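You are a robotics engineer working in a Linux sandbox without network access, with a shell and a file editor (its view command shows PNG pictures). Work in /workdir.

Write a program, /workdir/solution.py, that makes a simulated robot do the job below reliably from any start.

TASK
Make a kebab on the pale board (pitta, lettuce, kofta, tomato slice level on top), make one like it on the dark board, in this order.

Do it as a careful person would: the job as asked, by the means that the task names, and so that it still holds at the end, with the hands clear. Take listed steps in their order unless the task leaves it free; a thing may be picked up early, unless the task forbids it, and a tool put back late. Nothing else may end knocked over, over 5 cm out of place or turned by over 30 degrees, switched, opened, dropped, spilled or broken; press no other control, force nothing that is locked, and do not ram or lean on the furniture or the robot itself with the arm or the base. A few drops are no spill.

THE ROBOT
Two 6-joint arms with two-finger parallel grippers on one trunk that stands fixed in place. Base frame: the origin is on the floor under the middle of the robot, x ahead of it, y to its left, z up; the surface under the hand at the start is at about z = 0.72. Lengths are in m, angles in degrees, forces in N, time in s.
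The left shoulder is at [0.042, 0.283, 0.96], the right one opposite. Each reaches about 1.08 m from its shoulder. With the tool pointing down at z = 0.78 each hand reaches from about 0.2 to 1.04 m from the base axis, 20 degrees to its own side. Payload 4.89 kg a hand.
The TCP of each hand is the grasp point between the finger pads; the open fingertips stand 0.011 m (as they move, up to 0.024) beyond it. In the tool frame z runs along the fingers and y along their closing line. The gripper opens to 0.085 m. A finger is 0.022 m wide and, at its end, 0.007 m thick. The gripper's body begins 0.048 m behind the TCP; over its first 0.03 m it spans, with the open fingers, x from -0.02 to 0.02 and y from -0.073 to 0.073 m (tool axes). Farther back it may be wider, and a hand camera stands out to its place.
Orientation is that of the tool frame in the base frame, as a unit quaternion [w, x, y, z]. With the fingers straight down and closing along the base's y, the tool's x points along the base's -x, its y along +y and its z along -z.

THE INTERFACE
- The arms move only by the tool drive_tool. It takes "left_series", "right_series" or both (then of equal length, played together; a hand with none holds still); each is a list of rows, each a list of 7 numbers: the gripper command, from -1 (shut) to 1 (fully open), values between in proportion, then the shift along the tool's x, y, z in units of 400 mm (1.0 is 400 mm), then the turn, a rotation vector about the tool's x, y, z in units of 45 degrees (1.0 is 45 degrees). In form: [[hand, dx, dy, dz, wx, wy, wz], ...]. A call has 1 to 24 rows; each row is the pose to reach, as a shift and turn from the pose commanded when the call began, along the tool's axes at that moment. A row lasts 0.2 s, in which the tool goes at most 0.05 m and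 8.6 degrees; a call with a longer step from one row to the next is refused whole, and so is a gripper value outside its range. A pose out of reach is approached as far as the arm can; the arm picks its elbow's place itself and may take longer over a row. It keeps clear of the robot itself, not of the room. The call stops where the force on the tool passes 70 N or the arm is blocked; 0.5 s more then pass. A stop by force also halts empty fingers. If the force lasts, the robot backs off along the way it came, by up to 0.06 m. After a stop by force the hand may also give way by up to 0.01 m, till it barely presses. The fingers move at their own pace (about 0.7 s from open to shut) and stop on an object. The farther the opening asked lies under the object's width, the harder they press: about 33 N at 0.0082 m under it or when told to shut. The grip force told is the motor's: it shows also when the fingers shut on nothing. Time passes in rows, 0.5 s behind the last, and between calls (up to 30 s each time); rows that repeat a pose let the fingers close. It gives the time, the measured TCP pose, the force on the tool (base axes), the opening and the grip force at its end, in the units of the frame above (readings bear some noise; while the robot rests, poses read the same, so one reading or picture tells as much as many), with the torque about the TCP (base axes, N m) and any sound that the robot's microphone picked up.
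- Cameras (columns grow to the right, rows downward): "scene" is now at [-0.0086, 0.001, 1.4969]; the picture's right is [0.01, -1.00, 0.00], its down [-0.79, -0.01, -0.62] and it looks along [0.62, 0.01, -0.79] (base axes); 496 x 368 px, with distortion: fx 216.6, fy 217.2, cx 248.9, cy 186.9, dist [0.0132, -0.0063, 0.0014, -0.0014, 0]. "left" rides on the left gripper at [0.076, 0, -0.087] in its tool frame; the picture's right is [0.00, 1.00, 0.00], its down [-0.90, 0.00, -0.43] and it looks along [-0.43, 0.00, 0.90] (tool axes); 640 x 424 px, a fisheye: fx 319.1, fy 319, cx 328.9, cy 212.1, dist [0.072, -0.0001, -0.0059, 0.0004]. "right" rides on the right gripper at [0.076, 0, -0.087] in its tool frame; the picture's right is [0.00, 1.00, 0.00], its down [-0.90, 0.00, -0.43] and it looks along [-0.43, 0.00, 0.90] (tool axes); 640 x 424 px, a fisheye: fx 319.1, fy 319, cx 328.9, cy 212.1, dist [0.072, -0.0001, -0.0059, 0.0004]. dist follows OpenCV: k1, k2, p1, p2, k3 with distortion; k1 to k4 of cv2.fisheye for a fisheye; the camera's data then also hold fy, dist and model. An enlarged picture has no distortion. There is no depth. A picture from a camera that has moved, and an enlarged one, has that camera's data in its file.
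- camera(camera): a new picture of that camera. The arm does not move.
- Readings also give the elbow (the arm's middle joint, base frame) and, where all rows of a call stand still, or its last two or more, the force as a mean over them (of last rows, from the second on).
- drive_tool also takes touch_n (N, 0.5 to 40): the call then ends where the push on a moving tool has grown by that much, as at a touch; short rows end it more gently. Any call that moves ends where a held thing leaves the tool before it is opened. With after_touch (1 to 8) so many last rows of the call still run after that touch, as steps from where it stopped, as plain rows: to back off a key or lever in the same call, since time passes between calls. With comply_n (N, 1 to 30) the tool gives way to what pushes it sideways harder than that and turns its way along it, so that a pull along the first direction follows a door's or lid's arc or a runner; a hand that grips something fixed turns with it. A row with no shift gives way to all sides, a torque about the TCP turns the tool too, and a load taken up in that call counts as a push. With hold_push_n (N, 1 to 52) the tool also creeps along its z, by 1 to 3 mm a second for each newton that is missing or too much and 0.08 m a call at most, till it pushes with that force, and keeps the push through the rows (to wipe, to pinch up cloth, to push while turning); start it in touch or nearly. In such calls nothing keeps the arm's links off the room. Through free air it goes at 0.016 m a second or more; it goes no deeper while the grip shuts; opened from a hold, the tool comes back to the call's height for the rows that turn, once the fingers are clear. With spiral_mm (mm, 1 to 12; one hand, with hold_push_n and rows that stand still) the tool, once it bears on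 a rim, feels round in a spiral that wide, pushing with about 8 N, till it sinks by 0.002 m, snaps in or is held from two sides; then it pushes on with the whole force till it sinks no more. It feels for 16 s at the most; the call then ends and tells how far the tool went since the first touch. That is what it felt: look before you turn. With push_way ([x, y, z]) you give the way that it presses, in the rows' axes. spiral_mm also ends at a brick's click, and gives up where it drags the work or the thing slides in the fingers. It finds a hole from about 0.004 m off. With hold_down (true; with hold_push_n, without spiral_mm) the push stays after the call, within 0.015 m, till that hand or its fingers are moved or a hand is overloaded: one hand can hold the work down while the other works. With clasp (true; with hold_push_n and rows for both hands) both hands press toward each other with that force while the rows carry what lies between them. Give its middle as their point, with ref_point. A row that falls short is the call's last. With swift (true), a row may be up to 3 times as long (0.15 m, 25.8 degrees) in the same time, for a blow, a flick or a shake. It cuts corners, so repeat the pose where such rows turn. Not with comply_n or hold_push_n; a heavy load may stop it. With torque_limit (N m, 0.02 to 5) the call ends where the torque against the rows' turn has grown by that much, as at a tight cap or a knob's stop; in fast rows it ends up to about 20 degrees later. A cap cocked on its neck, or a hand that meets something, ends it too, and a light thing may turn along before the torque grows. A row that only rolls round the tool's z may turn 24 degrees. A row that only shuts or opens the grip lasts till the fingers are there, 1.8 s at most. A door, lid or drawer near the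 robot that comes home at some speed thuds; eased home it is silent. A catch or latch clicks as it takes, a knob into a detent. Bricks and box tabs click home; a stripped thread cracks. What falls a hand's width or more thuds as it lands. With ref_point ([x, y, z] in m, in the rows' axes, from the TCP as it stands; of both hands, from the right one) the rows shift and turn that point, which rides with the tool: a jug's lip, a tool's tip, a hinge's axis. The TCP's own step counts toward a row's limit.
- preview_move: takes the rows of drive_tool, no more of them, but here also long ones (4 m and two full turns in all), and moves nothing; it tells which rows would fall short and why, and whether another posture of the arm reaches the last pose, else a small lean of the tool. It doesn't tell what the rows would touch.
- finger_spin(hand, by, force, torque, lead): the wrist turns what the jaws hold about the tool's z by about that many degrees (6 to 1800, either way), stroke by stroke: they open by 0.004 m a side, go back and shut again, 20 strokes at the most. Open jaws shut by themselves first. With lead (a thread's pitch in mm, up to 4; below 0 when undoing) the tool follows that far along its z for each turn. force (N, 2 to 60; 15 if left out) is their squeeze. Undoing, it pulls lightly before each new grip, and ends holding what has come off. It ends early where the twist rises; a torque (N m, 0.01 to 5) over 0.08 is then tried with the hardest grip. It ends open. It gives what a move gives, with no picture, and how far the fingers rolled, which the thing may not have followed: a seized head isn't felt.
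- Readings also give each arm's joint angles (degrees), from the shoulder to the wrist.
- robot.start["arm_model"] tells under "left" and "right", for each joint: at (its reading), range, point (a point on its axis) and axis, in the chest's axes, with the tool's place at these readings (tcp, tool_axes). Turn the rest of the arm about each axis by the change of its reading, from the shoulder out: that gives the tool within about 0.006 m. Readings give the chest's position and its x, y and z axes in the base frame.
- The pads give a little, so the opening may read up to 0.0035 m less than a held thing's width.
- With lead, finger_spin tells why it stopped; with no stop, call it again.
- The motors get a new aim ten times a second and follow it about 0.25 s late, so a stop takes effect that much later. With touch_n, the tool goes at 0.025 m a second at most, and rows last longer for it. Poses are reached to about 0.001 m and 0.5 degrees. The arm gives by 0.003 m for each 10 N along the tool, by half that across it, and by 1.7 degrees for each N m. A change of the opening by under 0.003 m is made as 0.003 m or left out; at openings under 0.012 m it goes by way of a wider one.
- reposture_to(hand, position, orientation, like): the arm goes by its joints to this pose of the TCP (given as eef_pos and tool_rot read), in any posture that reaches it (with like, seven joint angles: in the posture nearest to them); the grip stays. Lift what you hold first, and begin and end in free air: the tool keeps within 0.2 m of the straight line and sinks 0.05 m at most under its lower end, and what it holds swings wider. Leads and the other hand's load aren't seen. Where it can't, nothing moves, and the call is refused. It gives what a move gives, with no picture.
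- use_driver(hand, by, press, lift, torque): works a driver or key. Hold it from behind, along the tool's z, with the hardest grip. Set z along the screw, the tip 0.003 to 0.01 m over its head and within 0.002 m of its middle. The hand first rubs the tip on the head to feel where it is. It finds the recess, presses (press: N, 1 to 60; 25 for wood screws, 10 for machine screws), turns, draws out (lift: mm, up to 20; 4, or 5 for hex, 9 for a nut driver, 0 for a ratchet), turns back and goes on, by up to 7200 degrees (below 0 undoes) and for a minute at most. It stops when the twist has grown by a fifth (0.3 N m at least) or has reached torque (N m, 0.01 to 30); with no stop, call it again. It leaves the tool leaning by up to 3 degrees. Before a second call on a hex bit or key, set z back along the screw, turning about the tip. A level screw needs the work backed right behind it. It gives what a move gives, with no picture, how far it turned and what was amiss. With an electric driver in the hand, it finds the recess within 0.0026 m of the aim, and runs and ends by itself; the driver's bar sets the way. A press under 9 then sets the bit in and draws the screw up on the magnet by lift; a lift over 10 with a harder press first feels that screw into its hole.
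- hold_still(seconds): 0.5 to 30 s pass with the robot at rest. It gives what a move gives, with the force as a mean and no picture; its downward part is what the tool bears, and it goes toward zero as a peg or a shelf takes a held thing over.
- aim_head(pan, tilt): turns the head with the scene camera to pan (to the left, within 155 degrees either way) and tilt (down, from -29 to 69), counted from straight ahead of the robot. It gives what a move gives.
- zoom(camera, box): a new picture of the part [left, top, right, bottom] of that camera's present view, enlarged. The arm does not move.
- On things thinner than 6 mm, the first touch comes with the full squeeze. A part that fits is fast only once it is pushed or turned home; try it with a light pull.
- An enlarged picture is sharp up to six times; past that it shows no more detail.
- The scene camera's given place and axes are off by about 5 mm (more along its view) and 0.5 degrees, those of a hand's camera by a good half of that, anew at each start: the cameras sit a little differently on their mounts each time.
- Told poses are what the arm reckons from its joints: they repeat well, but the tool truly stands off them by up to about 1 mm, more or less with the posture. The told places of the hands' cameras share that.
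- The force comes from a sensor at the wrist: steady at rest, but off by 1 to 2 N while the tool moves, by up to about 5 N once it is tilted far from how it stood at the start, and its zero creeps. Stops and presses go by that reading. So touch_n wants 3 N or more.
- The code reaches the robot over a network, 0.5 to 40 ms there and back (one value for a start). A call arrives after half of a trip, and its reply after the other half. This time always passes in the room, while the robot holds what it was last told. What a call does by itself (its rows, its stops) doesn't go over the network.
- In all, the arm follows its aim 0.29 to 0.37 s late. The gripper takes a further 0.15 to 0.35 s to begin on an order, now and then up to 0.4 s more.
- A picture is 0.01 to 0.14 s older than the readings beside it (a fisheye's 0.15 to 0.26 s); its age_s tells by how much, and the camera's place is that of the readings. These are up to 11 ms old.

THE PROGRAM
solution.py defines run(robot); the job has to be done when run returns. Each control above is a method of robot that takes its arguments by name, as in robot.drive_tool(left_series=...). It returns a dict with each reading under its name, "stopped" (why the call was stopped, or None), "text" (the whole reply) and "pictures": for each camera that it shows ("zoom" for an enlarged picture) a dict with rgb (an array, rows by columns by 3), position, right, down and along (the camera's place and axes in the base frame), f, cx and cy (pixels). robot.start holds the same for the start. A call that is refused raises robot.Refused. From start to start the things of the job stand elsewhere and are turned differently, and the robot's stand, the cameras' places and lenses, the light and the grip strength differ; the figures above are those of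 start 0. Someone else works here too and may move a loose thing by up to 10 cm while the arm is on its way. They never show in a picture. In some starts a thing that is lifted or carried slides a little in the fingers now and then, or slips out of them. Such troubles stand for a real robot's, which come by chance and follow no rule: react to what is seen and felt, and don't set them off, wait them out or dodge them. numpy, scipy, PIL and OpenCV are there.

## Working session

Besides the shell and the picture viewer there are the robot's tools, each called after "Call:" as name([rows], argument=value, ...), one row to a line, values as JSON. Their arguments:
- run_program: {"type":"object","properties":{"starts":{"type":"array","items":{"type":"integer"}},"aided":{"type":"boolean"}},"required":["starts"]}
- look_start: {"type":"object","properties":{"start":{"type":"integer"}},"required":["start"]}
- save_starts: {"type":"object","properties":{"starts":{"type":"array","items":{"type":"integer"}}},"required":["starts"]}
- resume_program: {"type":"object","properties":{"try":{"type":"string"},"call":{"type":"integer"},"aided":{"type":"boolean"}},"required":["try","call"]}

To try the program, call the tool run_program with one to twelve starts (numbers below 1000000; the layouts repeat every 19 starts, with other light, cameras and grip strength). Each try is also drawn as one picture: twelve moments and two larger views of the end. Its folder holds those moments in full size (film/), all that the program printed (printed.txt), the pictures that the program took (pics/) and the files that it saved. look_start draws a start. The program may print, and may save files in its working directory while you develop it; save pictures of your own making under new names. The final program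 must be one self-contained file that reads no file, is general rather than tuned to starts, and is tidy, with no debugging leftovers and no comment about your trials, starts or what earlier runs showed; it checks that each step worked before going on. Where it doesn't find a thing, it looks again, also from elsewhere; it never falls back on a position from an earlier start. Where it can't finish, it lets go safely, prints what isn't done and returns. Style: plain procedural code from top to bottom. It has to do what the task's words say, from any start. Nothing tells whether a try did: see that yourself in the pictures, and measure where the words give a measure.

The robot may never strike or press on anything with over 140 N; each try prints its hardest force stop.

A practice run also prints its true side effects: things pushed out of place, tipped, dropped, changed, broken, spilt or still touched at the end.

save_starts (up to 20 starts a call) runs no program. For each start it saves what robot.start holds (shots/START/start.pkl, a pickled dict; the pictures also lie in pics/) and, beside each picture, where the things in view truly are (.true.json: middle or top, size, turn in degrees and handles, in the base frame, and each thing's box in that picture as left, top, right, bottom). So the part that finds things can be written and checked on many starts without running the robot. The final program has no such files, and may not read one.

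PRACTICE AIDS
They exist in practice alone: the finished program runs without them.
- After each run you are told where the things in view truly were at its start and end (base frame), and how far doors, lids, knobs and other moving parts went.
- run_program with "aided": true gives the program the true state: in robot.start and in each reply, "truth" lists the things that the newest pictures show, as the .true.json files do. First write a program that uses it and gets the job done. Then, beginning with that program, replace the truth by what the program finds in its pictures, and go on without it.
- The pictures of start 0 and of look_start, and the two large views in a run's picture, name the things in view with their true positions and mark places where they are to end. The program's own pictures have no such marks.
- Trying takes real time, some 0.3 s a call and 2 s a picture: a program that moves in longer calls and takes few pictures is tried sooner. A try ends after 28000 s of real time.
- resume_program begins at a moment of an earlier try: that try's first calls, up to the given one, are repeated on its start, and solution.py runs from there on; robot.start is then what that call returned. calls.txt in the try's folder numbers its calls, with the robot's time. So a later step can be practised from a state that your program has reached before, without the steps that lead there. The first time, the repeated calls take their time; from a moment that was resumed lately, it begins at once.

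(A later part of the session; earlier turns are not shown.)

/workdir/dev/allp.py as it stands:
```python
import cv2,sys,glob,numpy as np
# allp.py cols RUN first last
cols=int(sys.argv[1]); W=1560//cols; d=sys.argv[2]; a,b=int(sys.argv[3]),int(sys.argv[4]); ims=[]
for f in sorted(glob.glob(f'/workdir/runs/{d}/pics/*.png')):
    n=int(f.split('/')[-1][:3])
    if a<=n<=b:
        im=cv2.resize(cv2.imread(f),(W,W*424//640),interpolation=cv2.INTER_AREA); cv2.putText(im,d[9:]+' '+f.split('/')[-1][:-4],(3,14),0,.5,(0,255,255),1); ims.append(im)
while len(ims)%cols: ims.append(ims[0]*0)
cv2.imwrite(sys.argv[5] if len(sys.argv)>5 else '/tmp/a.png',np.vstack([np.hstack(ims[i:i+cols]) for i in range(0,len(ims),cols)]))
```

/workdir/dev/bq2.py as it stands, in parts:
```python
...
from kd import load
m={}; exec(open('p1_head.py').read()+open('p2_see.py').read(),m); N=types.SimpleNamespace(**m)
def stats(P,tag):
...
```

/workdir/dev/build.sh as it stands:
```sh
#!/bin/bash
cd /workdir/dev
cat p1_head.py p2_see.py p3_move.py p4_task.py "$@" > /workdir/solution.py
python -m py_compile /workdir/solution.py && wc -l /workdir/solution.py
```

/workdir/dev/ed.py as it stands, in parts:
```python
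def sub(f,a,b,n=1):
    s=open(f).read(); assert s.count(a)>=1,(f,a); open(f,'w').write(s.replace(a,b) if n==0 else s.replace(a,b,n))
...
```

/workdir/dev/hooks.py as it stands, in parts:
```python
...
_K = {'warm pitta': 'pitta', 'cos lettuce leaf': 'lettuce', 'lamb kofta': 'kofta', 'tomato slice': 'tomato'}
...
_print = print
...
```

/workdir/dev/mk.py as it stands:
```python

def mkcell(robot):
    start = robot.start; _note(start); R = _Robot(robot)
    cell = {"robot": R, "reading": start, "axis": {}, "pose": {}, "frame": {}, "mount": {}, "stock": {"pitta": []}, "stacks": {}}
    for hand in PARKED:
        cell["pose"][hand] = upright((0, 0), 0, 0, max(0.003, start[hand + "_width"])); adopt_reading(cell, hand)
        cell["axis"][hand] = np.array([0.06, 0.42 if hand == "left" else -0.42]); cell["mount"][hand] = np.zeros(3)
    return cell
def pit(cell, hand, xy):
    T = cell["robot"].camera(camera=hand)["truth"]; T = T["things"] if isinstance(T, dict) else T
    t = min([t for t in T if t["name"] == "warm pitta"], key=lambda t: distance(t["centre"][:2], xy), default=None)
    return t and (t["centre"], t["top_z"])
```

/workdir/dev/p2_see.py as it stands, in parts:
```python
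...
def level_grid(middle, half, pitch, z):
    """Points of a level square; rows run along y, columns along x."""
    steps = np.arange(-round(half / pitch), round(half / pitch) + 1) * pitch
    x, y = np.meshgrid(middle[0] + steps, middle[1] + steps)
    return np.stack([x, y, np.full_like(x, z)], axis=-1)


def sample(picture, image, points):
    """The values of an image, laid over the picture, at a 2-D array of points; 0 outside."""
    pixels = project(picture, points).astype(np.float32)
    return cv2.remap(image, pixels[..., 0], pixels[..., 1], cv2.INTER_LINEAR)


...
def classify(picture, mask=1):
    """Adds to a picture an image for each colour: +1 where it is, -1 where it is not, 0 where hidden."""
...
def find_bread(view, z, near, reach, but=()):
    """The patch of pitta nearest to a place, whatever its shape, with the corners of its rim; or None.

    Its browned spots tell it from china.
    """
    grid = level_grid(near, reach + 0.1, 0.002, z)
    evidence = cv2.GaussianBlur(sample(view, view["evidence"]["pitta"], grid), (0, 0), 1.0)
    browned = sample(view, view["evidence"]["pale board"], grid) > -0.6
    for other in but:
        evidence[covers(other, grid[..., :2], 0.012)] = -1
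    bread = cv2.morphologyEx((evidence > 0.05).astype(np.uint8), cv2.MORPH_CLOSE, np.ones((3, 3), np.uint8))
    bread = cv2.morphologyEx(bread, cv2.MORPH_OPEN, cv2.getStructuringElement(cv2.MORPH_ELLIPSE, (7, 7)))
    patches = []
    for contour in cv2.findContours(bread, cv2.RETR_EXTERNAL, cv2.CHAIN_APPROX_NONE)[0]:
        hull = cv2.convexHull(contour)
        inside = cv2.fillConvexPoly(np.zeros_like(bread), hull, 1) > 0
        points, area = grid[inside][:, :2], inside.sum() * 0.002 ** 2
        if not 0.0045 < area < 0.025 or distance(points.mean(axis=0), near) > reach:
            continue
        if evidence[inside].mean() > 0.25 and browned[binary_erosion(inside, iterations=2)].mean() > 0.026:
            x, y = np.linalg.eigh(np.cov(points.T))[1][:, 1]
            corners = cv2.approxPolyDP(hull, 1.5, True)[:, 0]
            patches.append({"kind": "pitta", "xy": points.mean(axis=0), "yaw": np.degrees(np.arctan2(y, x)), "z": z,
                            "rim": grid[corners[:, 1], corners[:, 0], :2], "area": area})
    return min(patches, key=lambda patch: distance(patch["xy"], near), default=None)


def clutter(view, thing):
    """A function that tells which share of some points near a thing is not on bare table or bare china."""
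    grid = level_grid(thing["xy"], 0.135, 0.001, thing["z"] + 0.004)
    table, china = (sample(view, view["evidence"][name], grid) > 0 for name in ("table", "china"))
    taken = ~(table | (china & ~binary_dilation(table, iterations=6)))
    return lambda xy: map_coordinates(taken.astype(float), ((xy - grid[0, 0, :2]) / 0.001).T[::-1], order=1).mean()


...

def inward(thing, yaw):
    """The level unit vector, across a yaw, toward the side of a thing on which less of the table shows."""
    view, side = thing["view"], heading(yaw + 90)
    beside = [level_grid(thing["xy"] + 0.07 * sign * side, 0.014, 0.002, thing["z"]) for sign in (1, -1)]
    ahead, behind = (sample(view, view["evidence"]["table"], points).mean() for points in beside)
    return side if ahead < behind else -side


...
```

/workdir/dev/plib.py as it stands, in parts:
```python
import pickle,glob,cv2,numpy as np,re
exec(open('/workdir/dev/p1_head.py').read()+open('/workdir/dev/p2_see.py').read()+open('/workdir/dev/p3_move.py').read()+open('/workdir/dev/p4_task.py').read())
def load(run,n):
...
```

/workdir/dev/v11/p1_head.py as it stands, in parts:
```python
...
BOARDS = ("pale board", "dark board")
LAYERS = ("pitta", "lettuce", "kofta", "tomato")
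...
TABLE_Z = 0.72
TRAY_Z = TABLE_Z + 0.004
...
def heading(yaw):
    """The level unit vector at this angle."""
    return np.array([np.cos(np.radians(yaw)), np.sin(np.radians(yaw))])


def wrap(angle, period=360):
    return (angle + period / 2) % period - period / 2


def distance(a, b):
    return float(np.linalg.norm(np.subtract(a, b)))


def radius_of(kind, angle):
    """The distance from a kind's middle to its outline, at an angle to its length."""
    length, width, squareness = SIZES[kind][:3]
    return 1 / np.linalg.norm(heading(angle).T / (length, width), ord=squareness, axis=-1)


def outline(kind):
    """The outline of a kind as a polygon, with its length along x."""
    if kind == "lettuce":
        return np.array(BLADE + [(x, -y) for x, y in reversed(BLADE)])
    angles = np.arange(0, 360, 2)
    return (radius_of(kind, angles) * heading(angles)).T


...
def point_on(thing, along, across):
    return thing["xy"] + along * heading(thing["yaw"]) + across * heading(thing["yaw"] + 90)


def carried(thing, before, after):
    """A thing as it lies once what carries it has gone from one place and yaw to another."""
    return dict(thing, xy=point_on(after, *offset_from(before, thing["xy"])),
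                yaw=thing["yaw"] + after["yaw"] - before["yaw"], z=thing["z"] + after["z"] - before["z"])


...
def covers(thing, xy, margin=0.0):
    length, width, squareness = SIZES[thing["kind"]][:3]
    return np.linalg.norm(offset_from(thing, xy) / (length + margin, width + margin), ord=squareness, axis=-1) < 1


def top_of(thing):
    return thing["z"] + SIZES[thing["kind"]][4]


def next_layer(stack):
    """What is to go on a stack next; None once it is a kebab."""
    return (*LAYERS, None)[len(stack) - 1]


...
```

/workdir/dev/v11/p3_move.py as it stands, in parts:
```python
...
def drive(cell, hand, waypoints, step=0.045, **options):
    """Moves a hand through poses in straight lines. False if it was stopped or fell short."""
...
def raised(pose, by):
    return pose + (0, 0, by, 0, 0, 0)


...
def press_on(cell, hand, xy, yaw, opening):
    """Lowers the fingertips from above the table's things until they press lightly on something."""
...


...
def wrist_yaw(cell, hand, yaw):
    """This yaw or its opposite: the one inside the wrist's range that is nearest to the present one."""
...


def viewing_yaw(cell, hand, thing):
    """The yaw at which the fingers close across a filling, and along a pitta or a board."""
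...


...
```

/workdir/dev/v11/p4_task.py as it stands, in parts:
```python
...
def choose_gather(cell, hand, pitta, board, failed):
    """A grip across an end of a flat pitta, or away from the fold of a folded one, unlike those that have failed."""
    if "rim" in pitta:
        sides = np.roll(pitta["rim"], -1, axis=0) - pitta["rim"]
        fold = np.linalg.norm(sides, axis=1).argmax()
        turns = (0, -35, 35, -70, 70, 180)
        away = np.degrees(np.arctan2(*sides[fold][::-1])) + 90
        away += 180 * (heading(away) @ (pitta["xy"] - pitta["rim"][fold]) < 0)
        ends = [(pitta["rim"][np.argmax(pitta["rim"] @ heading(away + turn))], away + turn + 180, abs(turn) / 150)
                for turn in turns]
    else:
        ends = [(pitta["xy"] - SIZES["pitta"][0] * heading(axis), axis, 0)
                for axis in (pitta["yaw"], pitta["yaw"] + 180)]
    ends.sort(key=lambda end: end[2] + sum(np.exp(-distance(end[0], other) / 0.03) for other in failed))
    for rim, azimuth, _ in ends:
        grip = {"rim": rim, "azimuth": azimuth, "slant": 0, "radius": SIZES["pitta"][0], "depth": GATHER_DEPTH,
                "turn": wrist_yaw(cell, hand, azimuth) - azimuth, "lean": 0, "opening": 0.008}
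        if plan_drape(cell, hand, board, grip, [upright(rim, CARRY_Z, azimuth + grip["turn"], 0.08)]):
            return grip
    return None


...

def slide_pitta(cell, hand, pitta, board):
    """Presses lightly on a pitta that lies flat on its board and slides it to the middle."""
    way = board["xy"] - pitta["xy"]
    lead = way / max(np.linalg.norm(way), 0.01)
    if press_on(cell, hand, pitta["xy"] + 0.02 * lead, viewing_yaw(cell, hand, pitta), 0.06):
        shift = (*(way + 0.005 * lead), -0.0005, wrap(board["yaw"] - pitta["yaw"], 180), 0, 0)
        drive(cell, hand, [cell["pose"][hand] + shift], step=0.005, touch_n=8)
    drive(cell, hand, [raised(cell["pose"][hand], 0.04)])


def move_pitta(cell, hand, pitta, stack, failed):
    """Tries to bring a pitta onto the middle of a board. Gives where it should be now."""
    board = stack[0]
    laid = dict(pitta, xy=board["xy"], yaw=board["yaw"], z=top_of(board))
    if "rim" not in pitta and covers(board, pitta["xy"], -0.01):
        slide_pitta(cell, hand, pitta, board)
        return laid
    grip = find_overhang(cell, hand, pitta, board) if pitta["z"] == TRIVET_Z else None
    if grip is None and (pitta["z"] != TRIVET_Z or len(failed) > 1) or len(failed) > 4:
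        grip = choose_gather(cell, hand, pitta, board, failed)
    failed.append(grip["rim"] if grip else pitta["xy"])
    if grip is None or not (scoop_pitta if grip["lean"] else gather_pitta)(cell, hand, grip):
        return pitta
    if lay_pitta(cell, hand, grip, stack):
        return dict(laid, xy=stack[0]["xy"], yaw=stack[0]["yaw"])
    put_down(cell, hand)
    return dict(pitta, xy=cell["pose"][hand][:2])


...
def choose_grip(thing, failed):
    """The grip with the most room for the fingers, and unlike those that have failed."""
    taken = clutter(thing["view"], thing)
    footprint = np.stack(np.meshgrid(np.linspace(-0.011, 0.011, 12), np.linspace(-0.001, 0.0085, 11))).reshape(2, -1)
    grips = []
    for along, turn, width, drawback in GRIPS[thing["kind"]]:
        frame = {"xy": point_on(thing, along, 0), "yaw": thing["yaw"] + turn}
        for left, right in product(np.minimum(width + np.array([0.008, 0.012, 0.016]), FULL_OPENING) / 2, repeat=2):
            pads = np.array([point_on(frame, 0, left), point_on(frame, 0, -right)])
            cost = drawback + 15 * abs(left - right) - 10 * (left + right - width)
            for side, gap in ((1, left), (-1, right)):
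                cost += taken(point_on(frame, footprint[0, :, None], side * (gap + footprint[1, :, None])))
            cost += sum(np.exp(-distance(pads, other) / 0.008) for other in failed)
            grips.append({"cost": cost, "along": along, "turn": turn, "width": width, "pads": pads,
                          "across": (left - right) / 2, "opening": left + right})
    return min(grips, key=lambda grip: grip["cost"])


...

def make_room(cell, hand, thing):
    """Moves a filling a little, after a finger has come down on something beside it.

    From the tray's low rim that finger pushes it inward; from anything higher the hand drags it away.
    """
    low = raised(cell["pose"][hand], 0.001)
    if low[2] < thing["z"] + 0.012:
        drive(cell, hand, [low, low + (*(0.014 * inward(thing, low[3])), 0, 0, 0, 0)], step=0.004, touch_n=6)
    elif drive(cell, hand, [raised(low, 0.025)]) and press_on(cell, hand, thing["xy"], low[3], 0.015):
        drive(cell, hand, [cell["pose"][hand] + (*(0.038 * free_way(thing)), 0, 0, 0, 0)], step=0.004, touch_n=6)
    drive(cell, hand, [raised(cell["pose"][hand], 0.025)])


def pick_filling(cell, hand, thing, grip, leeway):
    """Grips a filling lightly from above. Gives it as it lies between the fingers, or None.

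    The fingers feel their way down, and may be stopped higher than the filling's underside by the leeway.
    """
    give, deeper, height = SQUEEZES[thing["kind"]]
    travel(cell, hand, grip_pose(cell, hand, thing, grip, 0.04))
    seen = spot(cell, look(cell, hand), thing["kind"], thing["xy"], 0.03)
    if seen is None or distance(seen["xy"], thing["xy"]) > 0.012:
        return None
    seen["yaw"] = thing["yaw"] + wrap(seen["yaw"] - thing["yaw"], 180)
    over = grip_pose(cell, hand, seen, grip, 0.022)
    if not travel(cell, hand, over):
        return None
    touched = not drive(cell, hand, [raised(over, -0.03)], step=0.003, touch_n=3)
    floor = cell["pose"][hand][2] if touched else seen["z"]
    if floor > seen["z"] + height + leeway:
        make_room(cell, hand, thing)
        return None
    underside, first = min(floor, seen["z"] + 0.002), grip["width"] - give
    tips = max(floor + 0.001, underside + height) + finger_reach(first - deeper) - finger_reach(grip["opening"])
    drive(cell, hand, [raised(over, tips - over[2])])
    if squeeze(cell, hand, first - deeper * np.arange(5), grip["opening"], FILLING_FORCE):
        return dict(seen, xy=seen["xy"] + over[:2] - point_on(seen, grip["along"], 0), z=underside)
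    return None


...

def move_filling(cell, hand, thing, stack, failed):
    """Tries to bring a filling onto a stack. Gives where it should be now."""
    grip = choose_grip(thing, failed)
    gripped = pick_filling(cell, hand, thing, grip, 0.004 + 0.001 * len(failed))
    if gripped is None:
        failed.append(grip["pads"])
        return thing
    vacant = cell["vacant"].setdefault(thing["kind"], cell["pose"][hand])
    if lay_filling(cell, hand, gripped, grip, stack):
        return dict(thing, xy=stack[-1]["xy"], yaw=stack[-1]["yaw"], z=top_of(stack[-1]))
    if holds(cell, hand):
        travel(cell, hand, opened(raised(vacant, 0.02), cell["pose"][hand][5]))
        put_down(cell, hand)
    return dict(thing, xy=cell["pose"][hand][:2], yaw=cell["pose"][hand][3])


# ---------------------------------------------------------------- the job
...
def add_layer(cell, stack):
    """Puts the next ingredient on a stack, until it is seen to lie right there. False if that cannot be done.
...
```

View /tmp/a.png

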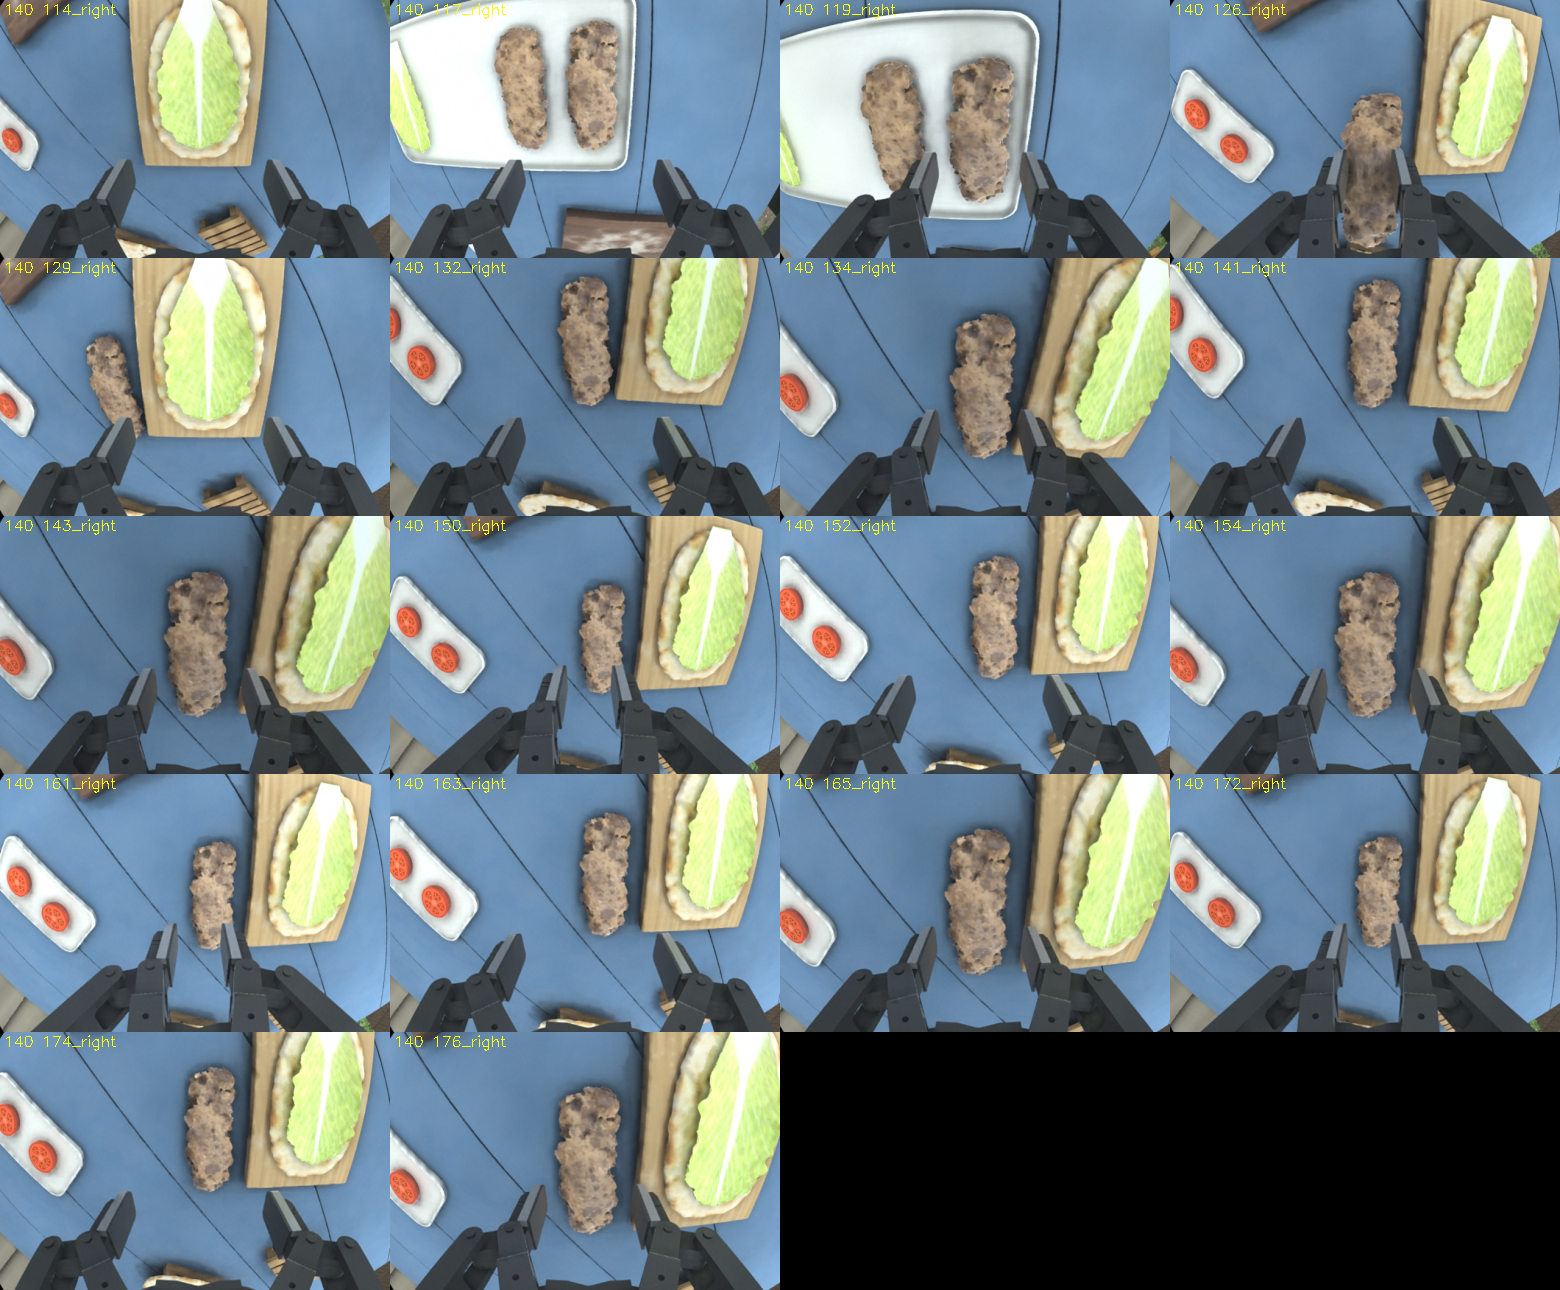

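```bash
cd /workdir/dev; cat > e48.py <<'E'

def truth_things(robot, cell):
    T = {}
    def add(r):
        t = r["truth"]; t = t["things"] if isinstance(t, dict) else t
        for x in t: T[(x["name"], round(x["centre"][0], 2), round(x["centre"][1], 2))] = x
    add(robot.camera(camera="scene"))
    return list(T.values())
def as_thing(t, kind, z):
    return {"kind": kind, "xy": np.array(t["centre"][:2]), "yaw": t.get("yaw") or 0, "z": z, "fit": 1}
def truth_cell(robot, layers):
    cell = mkcell(robot); cell["vacant"] = {}
    T = truth_things(robot, cell)
    for b, n in zip(BOARDS, layers):
        board = as_thing([t for t in T if t["name"] == b][0], b, TABLE_Z); st = cell["stacks"][b] = [board]
        for kind in LAYERS[:n]:
            t = min([t for t in T if _K.get(t["name"]) == kind], key=lambda t: distance(t["centre"][:2], board["xy"]))
            st.append(dict(as_thing(t, kind, top_of(st[-1])), yaw=t.get("yaw") or board["yaw"]))
    for k in LAYERS: cell["stock"][k] = []
    return cell, T
def resume_filling(robot, layers, which, attempts):
    global ATTEMPTS
    ATTEMPTS = attempts
    cell, T = truth_cell(robot, layers); st = cell["stacks"][BOARDS[which]]; kind = next_layer(st); p = cell["pose"]["right"]
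    t = min([t for t in T if _K.get(t["name"]) == kind], key=lambda t: distance(t["centre"][:2], p[:2]))
    cell["stock"][kind] = [dict(as_thing(t, kind, TRAY_Z), yaw=t.get("yaw") or p[3])]
    _print(add_layer(cell, st))
E
cat > e48a.py <<'E'
def run(robot): resume_filling(robot, (2, 0), 0, 2)
E
./build.sh hooks.py mk.py e48.py e48a.py
```

```text
1252 /workdir/solution.py
```

Call:
resume_program(try="104_start140", call=105, aided=true)

```text
start 140: the program ran to its end; ended at 177 s after 21 calls; force stops 0; side effects: none; picture: runs/112_start140/film.png
truly, at the start (base frame, m): warm pitta middle [0.573, 0.475, 0.751]; warm pitta middle [0.762, 0.42, 0.751]; cos lettuce leaf middle [0.714, -0.296, 0.732], turned -92.0 degrees; cos lettuce leaf middle [0.813, -0.299, 0.732], turned -92.0 degrees; lamb kofta middle [0.56, -0.294, 0.734]; lamb kofta middle [0.632, -0.299, 0.733]; tomato slice middle [0.779, 0.096, 0.729]; tomato slice middle [0.792, 0.021, 0.729]; pale board middle [0.475, 0.214, 0.729], turned -125.0 degrees; dark board middle [0.517, -0.028, 0.729], turned 169.0 degrees; white fillings tray middle [0.691, -0.297, 0.726], turned -92.0 degrees; white tomato dish middle [0.786, 0.059, 0.724], turned -80.0 degrees; slatted trivet middle [0.762, 0.421, 0.734], turned -61.0 degrees; slatted trivet middle [0.573, 0.474, 0.734], turned -90.0 degrees
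truly, at the end (base frame, m): warm pitta middle [0.467, 0.222, 0.741]; warm pitta middle [0.762, 0.42, 0.751]; cos lettuce leaf middle [0.462, 0.212, 0.752], turned -122.0 degrees; cos lettuce leaf middle [0.813, -0.299, 0.732], turned -92.0 degrees; lamb kofta middle [0.587, 0.196, 0.73]; lamb kofta middle [0.632, -0.299, 0.733]; tomato slice middle [0.779, 0.096, 0.729]; tomato slice middle [0.792, 0.021, 0.729]; pale board middle [0.467, 0.217, 0.729], turned -123.0 degrees; dark board middle [0.517, -0.028, 0.729], turned 169.0 degrees; white tomato dish middle [0.786, 0.059, 0.724], turned -80.0 degrees; slatted trivet middle [0.762, 0.421, 0.734], turned -61.0 degrees; slatted trivet middle [0.573, 0.474, 0.734], turned -90.0 degrees
False
```

```bash
cd /workdir; d=$(ls -d runs/112_*); cut -c1-220 $d/log.txt | grep -v "lies_right\|choose_hand"
```

```text
      TRUTH t=154.6 warm pitta [0.475, 0.218, 0.741] yaw None tilt None top 0.745
      TRUTH t=154.6 warm pitta [0.762, 0.42, 0.751] yaw None tilt None top 0.755 corners [[0.762, 0.498, 0.751], [0.696, 0.463, 0.751], [0.762, 0.343, 0.751], [0.82, 0.357, 0.751]]
      TRUTH t=154.6 cos lettuce leaf [0.469, 0.209, 0.752] yaw -124.0 tilt 2 top None
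      TRUTH t=154.6 cos lettuce leaf [0.813, -0.299, 0.732] yaw -92.0 tilt 2 top None
      TRUTH t=154.6 lamb kofta [0.589, 0.194, 0.73] yaw None tilt None top 0.74
      TRUTH t=154.6 lamb kofta [0.632, -0.299, 0.733] yaw None tilt None top 0.743 corners [[0.641, -0.233, 0.729], [0.62, -0.24, 0.733], [0.613, -0.355, 0.729], [0.649, -0.354, 0.73]]
      TRUTH t=154.6 tomato slice [0.779, 0.096, 0.729] yaw None tilt None top 0.733
      TRUTH t=154.6 tomato slice [0.792, 0.021, 0.729] yaw None tilt None top 0.733 corners [[0.797, 0.043, 0.729], [0.77, 0.026, 0.729], [0.788, -0.001, 0.729], [0.814, 0.017, 0.729]]
      TRUTH t=154.6 pale board [0.475, 0.214, 0.729] yaw -125.0 tilt 0 top None
      TRUTH t=154.6 dark board [0.517, -0.028, 0.729] yaw 169.0 tilt 0 top None
      TRUTH t=154.6 slatted trivet [0.573, 0.474, 0.734] yaw -90.0 tilt 0 top None
      TRUTH t=154.6 slatted trivet [0.762, 0.421, 0.734] yaw -61.0 tilt 0 top None
      TRUTH t=154.6 white tomato dish [0.786, 0.059, 0.724] yaw -80.0 tilt 0 top None
  #1 t=155.9 r rows 3 p [0.6061, 0.218, 0.8352] F [0.1, -0.1, 0.7] w 0.0853 gf 0.0   
  #2 t=None camera {'camera': 'right'}
 spot: kofta [0.592 0.191] yaw 62 z 0.7240 fit 0.67 | err [ 3. -3.] true z 0.73 yaw None
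 inspect: kofta [0.592 0.191] yaw 62 z 0.7240 fit 0.67 | err [ 3. -3.] true z 0.73 yaw None
 choose_grip: {'cost': -0.034, 'along': 0, 'turn': 0, 'width': 0.042, 'across': -0.002, 'opening': 0.054}
  #3 t=157.5 r rows 3 p [0.5946, 0.1896, 0.7841] F [0.7, 0.0, -0.2] w 0.0545 gf 0.0   
  #4 t=None camera {'camera': 'right'}
 spot: kofta [0.589 0.188] yaw 63 z 0.7240 fit 0.57 | err [ 0. -6.] true z 0.73 yaw None
  #5 t=158.6 r rows 1 p [0.5919, 0.1869, 0.7667] F [0.6, 0.2, 1.0] w 0.0545 gf 0.0   
  #6 t=160.7 r rows 11 p [0.5916, 0.1865, 0.7488] F [0.5, -0.5, 0.7] w 0.054 gf 0.1 {'touch_n': 3} STOP stopped in row 8 (right hand): the force on the tool changed by as much as was asked; the commanded pose now l 
  #7 t=161.7 r rows 1 p [0.5905, 0.1874, 0.7542] F [0.1, 0.4, 0.7] w 0.0545 gf 0.1   
  #8 t=163.8 r rows 1 p [0.5912, 0.1879, 0.7559] F [-0.9, 0.1, 3.6] w 0.0316 gf 3.8   
 squeeze: True
 pick_filling: kofta [0.5908 0.1871] yaw 63 z 0.7260 fit 0.57 | err [-0.2 -5.9] true z 0.73 yaw None
  #9 t=165.2 r rows 3 p [0.589, 0.1653, 0.8438] F [1.0, -0.5, 0.9] w 0.0295 gf 0.0  STOP stopped in row 3 (right hand): the held thing left the tool; the commanded pose is now the measured one 
  #10 t=None camera {'camera': 'right'}
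 approach_stack: False
  #11 t=166.9 r rows 1 p [0.6052, 0.1895, 0.8351] F [0.4, -0.4, 0.8] w 0.0848 gf 0.0   
  #12 t=None camera {'camera': 'right'}
 spot: kofta [0.5931 0.1913] yaw 65 z 0.7240 fit 0.69 | err [ 1.1 -0.7] true z 0.73 yaw None
 inspect: kofta [0.5931 0.1913] yaw 65 z 0.7240 fit 0.69 | err [ 1.1 -0.7] true z 0.73 yaw None
 choose_grip: {'cost': -0.101, 'along': 0, 'turn': 0, 'width': 0.042, 'across': 0.0, 'opening': 0.054}
  #13 t=168.9 r rows 2 p [0.5934, 0.1911, 0.7838] F [0.5, -0.2, 1.1] w 0.054 gf 0.0   
  #14 t=None camera {'camera': 'right'}
 spot: kofta [0.5921 0.1913] yaw 65 z 0.7240 fit 0.56 | err [ 0.1 -0.7] true z 0.73 yaw None
  #15 t=170.0 r rows 1 p [0.5925, 0.191, 0.7664] F [0.1, -0.3, 0.8] w 0.054 gf 0.1   
  #16 t=172.0 r rows 11 p [0.5925, 0.1908, 0.7524] F [-0.9, 0.0, 1.4] w 0.054 gf 0.1 {'touch_n': 3} STOP stopped in row 7 (right hand): the force on the tool changed by as much as was asked; the commanded pose now l 
  #17 t=173.7 r rows 5 p [0.5799, 0.1971, 0.7537] F [2.4, -0.8, 1.5] w 0.054 gf 0.1 {'touch_n': 6}  
      TRUTH t=173.7 warm pitta [0.468, 0.221, 0.741] yaw None tilt None top 0.745 corners [[0.484, 0.302, 0.74], [0.396, 0.174, 0.74], [0.455, 0.14, 0.741], [0.539, 0.26, 0.741]]
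      TRUTH t=173.7 cos lettuce leaf [0.463, 0.212, 0.751] yaw -122.0 tilt 2 top None
      TRUTH t=173.7 pale board [0.468, 0.217, 0.729] yaw -123.0 tilt 0 top None
  #18 t=174.6 r rows 1 p [0.5791, 0.1971, 0.7782] F [0.3, -0.1, 1.4] w 0.054 gf 0.1   
 pick_filling: None
  #19 t=176.6 r rows 3 p [0.6049, 0.2189, 0.8348] F [0.1, -0.3, 0.5] w 0.0848 gf 0.0   
  #20 t=None camera {'camera': 'right'}
 spot: kofta [0.5881 0.1953] yaw 63 z 0.7240 fit 0.66 | err [ 1.1 -0.7] true z 0.73 yaw None
 inspect: kofta [0.5881 0.1953] yaw 63 z 0.7240 fit 0.66 | err [ 1.1 -0.7] true z 0.73 yaw None
 add_layer: False
```

```bash
cd /workdir/dev; ls ../runs/104_start141/pics/*.png | xargs -n1 basename | tr '\n' ' ' | cut -c1-500; echo; ls ../runs/104_start147/pics/*.png | xargs -n1 basename | tr '\n' ' '| cut -c1-500; echo; sed -n 24,62p ../runs/104_start141/calls.txt | tr '\n' ';'; echo;  sed -n 24,62p ../runs/104_start147/calls.txt | tr '\n' ';'; python allp.py 4 104_start141 55 80 /tmp/b.png; python allp.py 4 104_start147 50 75 /tmp/c.png; python -c "
import cv2,numpy as np
b=cv2.imread('/tmp/b.png'); b=np.clip(b*2.5,0,255).astype('uint8')
cv2.imwrite('/tmp/a.png',np.vstack([b,cv2.imread('/tmp/c.png')]))"
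```

```text
000_left.png 000_right.png 000_scene.png 004_scene.png 005_zoom.png 007_left.png 009_left.png 028_left.png 030_left.png 032_left.png 067_left.png 071_left.png 074_left.png 077_left.png 093_left.png 109_left.png 111_left.png 113_left.png 137_left.png 140_left.png 144_left.png 154_left.png 156_left.png 158_left.png 182_left.png 185_left.png 188_left.png 202_left.png 215_left.png 227_left.png 230_left.png 233_left.png 246_left.png 260_left.png 262_left.png 264_left.png 286_left.png 289_left.png 292

000_left.png 000_right.png 000_scene.png 004_scene.png 005_zoom.png 007_left.png 009_left.png 028_left.png 064_left.png 068_left.png 072_left.png 074_left.png 076_left.png 079_left.png 095_left.png 109_left.png 119_left.png 122_left.png 124_left.png 134_left.png 158_left.png 161_left.png 164_left.png 187_left.png 191_left.png 194_left.png 217_left.png 220_left.png 223_left.png 246_left.png 252_left.png 254_left.png 257_scene.png 258_zoom.png 260_left.png 262_left.png 264_left.png 266_left.png 26

24 40.6 s camera;25 41.5 s drive_tool;26 41.5 s camera;27 41.6 s preview_move;28 43.9 s drive_tool;29 48.7 s drive_tool;30 48.7 s preview_move;31 53.6 s drive_tool;32 54.8 s drive_tool;33 58.1 s drive_tool;34 58.9 s drive_tool;35 60.4 s drive_tool;36 62.8 s drive_tool;37 64.3 s drive_tool;38 65.5 s drive_tool;39 66.5 s drive_tool;40 67.8 s drive_tool;41 69.0 s drive_tool;42 70.0 s drive_tool;43 71.3 s drive_tool;44 72.5 s drive_tool;45 73.6 s drive_tool;46 74.8 s drive_tool;47 76.0 s drive_tool;48 77.1 s drive_tool;49 78.3 s drive_tool;50 79.7 s drive_tool;51 84.8 s drive_tool;52 86.0 s drive_tool;53 87.8 s drive_tool;54 87.9 s camera;55 89.3 s drive_tool;56 92.1 s drive_tool;57 92.1 s camera;58 93.4 s drive_tool;59 95.7 s drive_tool;60 95.7 s camera;61 97.3 s drive_tool;62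 97.3 s camera;
24 38.6 s drive_tool;25 43.4 s drive_tool;26 43.5 s preview_move;27 48.7 s drive_tool;28 49.7 s drive_tool;29 50.8 s drive_tool;30 54.1 s drive_tool;31 55.0 s drive_tool;32 56.5 s drive_tool;33 58.9 s drive_tool;34 60.4 s drive_tool;35 61.9 s drive_tool;36 62.9 s drive_tool;37 64.4 s drive_tool;38 65.6 s drive_tool;39 66.7 s drive_tool;40 68.2 s drive_tool;41 69.4 s drive_tool;42 70.5 s drive_tool;43 71.9 s drive_tool;44 73.2 s drive_tool;45 74.2 s drive_tool;46 75.5 s drive_tool;47 76.8 s drive_tool;48 82.1 s drive_tool;49 83.9 s drive_tool;50 85.7 s drive_tool;51 85.8 s camera;52 87.2 s drive_tool;53 90.1 s drive_tool;54 90.1 s camera;55 91.6 s drive_tool;56 93.3 s drive_tool;57 93.3 s camera;58 94.8 s drive_tool;59 94.8 s camera;60 98.3 s drive_tool;61 98.3 s camera;62 101.1 s drive_tool;
```

View /tmp/a.png

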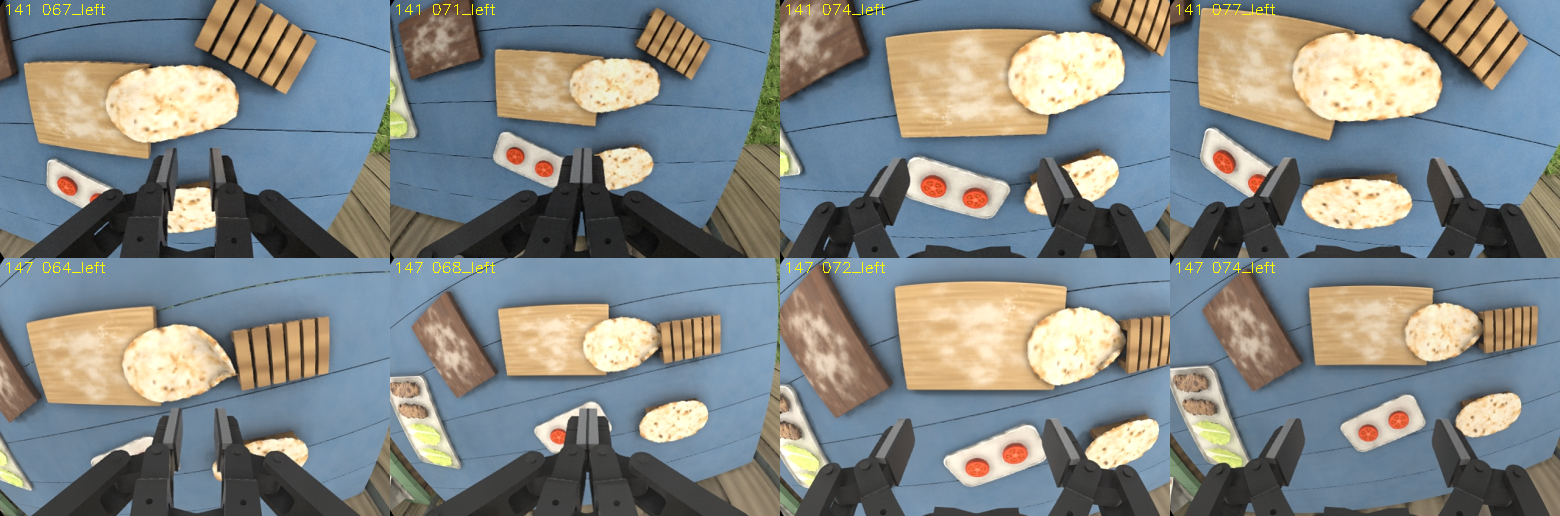

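```bash
cd /workdir/dev; cat ed.py; cat > ed12.py <<'E'
from ed import sub
sub('p1_head.py', '''def wrap(angle, period=360):''', '''def azimuth_of(way):
    return np.degrees(np.arctan2(way[1], way[0]))


def wrap(angle, period=360):''')
sub('p1_head.py', '''def carried(thing, before, after):''', '''def around(thing, gaps):
    """Points on rings at these distances outside a thing's outline."""
    rim = outline(thing["kind"])
    rings = np.concatenate([rim + rim * gap / np.linalg.norm(rim, axis=1, keepdims=True) for gap in gaps])
    return point_on(thing, rings[:, :1], rings[:, 1:])


def carried(thing, before, after):''')
sub('p2_see.py', '''            x, y = np.linalg.eigh(np.cov(points.T))[1][:, 1]
            corners = cv2.approxPolyDP(hull, 1.5, True)[:, 0]
            patches.append({"kind": "pitta", "xy": points.mean(axis=0), "yaw": np.degrees(np.arctan2(y, x)), "z": z,
''', '''            yaw = azimuth_of(np.linalg.eigh(np.cov(points.T))[1][:, 1])
            corners = cv2.approxPolyDP(hull, 1.5, True)[:, 0]
            patches.append({"kind": "pitta", "xy": points.mean(axis=0), "yaw": yaw, "z": z,
''')
s=open('p2_see.py').read()
a,b=s.index('def clutter('),s.index('def inward(')
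s=s[:a]+'''def strayed(thing):
    """Whether a filling lies on the table, if only in part."""
    view, ring = thing["view"], around(thing, [0.004])
    points = np.insert(ring, 2, thing["z"] + 0.004, axis=1)[None]
    return np.mean(sample(view, view["evidence"]["table"], points) > 0) > 0.2


def clutter(thing):
    """A function that tells which share of some points near a filling is not on the bare table or china under it."""
    view, grid = thing["view"], level_grid(thing["xy"], 0.16, 0.001, thing["z"] + 0.004)
    table, china = (sample(view, view["evidence"][name], grid) > 0 for name in ("table", "china"))
    taken = ~(table if strayed(thing) else table | china & ~binary_dilation(table, iterations=6))
    return lambda xy: map_coordinates(taken.astype(float), ((xy - grid[0, 0, :2]) / 0.001).T[::-1], order=1).mean()


def free_way(thing):
    """The short level shift that leaves the most room around a filling, and the share of room that it gains."""
    taken, ring = clutter(thing), around(thing, (0.004, 0.012, 0.02))
    shifts = [length * way for length in (0.03, 0.045) for way in heading(np.arange(0, 360, 30)).T]
    gains = [taken(ring) - taken((ring + shift)[~covers(thing, ring + shift, 0.003)]) - np.linalg.norm(shift)
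             for shift in shifts]
    return shifts[np.argmax(gains)], max(gains)


'''+s[b:]
open('p2_see.py','w').write(s)
sub('p4_task.py', 'away = np.degrees(np.arctan2(*sides[fold][::-1])) + 90', 'away = azimuth_of(sides[fold]) + 90')
sub('p4_task.py', 'taken = clutter(thing["view"], thing)', 'taken = clutter(thing)')
s=open('p4_task.py').read()
a,b=s.index('def slide_pitta('),s.index('def move_pitta(')
s=s[:a]+'''def slide_pitta(cell, hand, pitta, board):
    """Presses lightly on a flat pitta and slides it to its board's middle. False if too little of it is on the board.

    One that hangs over the board's edge is pulled by the part that does not.
    """
    way = board["xy"] - pitta["xy"]
    lead = way / max(np.linalg.norm(way), 0.01)
    if covers(board, pitta["xy"], -0.02):
        out, yaw, turn, opening = 0.02, viewing_yaw(cell, hand, pitta), wrap(board["yaw"] - pitta["yaw"], 180), 0.06
    else:
        out = radius_of("pitta", azimuth_of(way) - pitta["yaw"]) - 0.022
        yaw, turn, opening = wrist_yaw(cell, hand, azimuth_of(way)), 0, 0.03
    if not covers(board, pitta["xy"] + out * lead, -0.006):
        return False
    if press_on(cell, hand, pitta["xy"] + out * lead, yaw, opening):
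        drive(cell, hand, [cell["pose"][hand] + (*(way + 0.005 * lead), -0.0005, turn, 0, 0)], step=0.005, touch_n=8)
    drive(cell, hand, [raised(cell["pose"][hand], 0.04)])
    return True


'''+s[b:]
a,b=s.index('def make_room('),s.index('def pick_filling(')
s=s[:a]+'''def drag(cell, hand, thing, shift):
    """Presses lightly on a filling and drags it by about this shift."""
    if press_on(cell, hand, thing["xy"], viewing_yaw(cell, hand, thing), 0.015):
        drive(cell, hand, [cell["pose"][hand] + (*(1.2 * shift), 0, 0, 0, 0)], step=0.004, touch_n=6)
    drive(cell, hand, [raised(cell["pose"][hand], 0.025)])


def make_room(cell, hand, thing):
    """Moves a filling a little, after a finger has come down on something beside it.

    From the tray's low rim that finger pushes it inward; from anything else the hand drags it away.
    """
    low = raised(cell["pose"][hand], 0.001)
    if low[2] < thing["z"] + 0.012 and not strayed(thing):
        drive(cell, hand, [low, low + (*(0.014 * inward(thing, low[3])), 0, 0, 0, 0)], step=0.004, touch_n=6)
        drive(cell, hand, [raised(cell["pose"][hand], 0.025)])
    elif drive(cell, hand, [raised(low, 0.025)]):
        drag(cell, hand, thing, free_way(thing)[0])


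'''+s[b:]
open('p4_task.py','w').write(s)
sub('p4_task.py', '''    if "rim" not in pitta and covers(board, pitta["xy"], -0.01):
        slide_pitta(cell, hand, pitta, board)
        return laid
''', '''    if "rim" not in pitta and slide_pitta(cell, hand, pitta, board):
        return laid
''')
sub('p4_task.py', '''    """Tries to bring a filling onto a stack. Gives where it should be now."""
    grip = choose_grip(thing, failed)
    gripped = pick_filling(cell, hand, thing, grip, 0.004 + 0.001 * len(failed))
    if gripped is None:
        failed.append(grip["pads"])
        return thing
''', '''    """Tries to bring a filling onto a stack. Gives where it should be now.

    If it has strayed and lies cramped, every other try drags it into the clear instead.
    """
    grip = choose_grip(thing, tried)
    tried.append(grip["pads"])
    if len(tried) % 2 == 0 and strayed(thing):
        shift, gain = free_way(thing)
        if gain > 0.03:
            drag(cell, hand, thing, shift)
            return dict(thing, xy=thing["xy"] + shift)
    gripped = pick_filling(cell, hand, thing, grip, 0.003 + 0.001 * len(tried))
    if gripped is None:
        return thing
''')
sub('p4_task.py','def move_filling(cell, hand, thing, stack, failed):','def move_filling(cell, hand, thing, stack, tried):')
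s=open('p4_task.py').read()
import re
s=s.replace('those that have failed','those already tried')
s=re.sub(r'\bfailed\b','tried',s)
open('p4_task.py','w').write(s)
E
python ed12.py && grep -n "tried" p4_task.py; cat > t12.py <<'E'
import json,sys,cv2,numpy as np,glob
exec(open('/workdir/dev/p1_head.py').read()+open('/workdir/dev/p2_see.py').read()+open('/workdir/dev/p3_move.py').read()+open('/workdir/dev/p4_task.py').read())
def load(run,n):
    f=glob.glob(f'/workdir/runs/{run}/pics/{n:03d}_*.png')[0]; j=json.load(open(f[:-3]+'json'))
    p={k:(np.array(v) if isinstance(v,list) else v) for k,v in j.items()}; p['rgb']=cv2.imread(f)[...,::-1].copy()
    if 'f' not in p: p['f']=p['fx']
    return classify(p)
E
cat ../runs/104_start147/pics/074_left.json; grep -h "board\|pitta" ../runs/104_start147/printed.txt | head -3
```

```text
def sub(f,a,b,n=1):
    s=open(f).read(); assert s.count(a)>=1,(f,a); open(f,'w').write(s.replace(a,b) if n==0 else s.replace(a,b,n))
def between(f,a,b,new):
    s=open(f).read(); i=s.index(a); j=s.index(b,i) if b else len(s); open(f,'w').write(s[:i]+new+s[j:])
82:def choose_gather(cell, hand, pitta, board, tried):
83:    """A grip across an end of a flat pitta, or away from the fold of a folded one, unlike those already tried."""
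95:    ends.sort(key=lambda end: end[2] + sum(np.exp(-distance(end[0], other) / 0.03) for other in tried))
222:def move_pitta(cell, hand, pitta, stack, tried):
229:    if grip is None and (pitta["z"] != TRIVET_Z or len(tried) > 1) or len(tried) > 4:
230:        grip = choose_gather(cell, hand, pitta, board, tried)
231:    tried.append(grip["rim"] if grip else pitta["xy"])
242:def choose_grip(thing, tried):
243:    """The grip with the most room for the fingers, and unlike those already tried."""
254:            cost += sum(np.exp(-distance(pads, other) / 0.008) for other in tried)
359:def move_filling(cell, hand, thing, stack, tried):
364:    grip = choose_grip(thing, tried)
365:    tried.append(grip["pads"])
366:    if len(tried) % 2 == 0 and strayed(thing):
371:    gripped = pick_filling(cell, hand, thing, grip, 0.003 + 0.001 * len(tried))
399:    thing, tried = stock.pop(0) if stock else None, []
410:            thing = (move_pitta if kind == "pitta" else move_filling)(cell, hand, thing, stack, tried)
{"position": [0.5361, 0.1721, 1.0757], "right": [0.2588, 0.9659, 0.0011], "down": [0.8692, -0.2334, 0.4361], "along": [0.4215, -0.1119, -0.8999], "f": 319.1, "cx": 328.9, "cy": 212.1, "fy": 319.0, "dist": [0.072, -0.0001, -0.0059, 0.0004], "model": "fisheye", "age_s": 0.176}Not done: the kebab on the pale board lacks its pitta and all that comes after it.
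```

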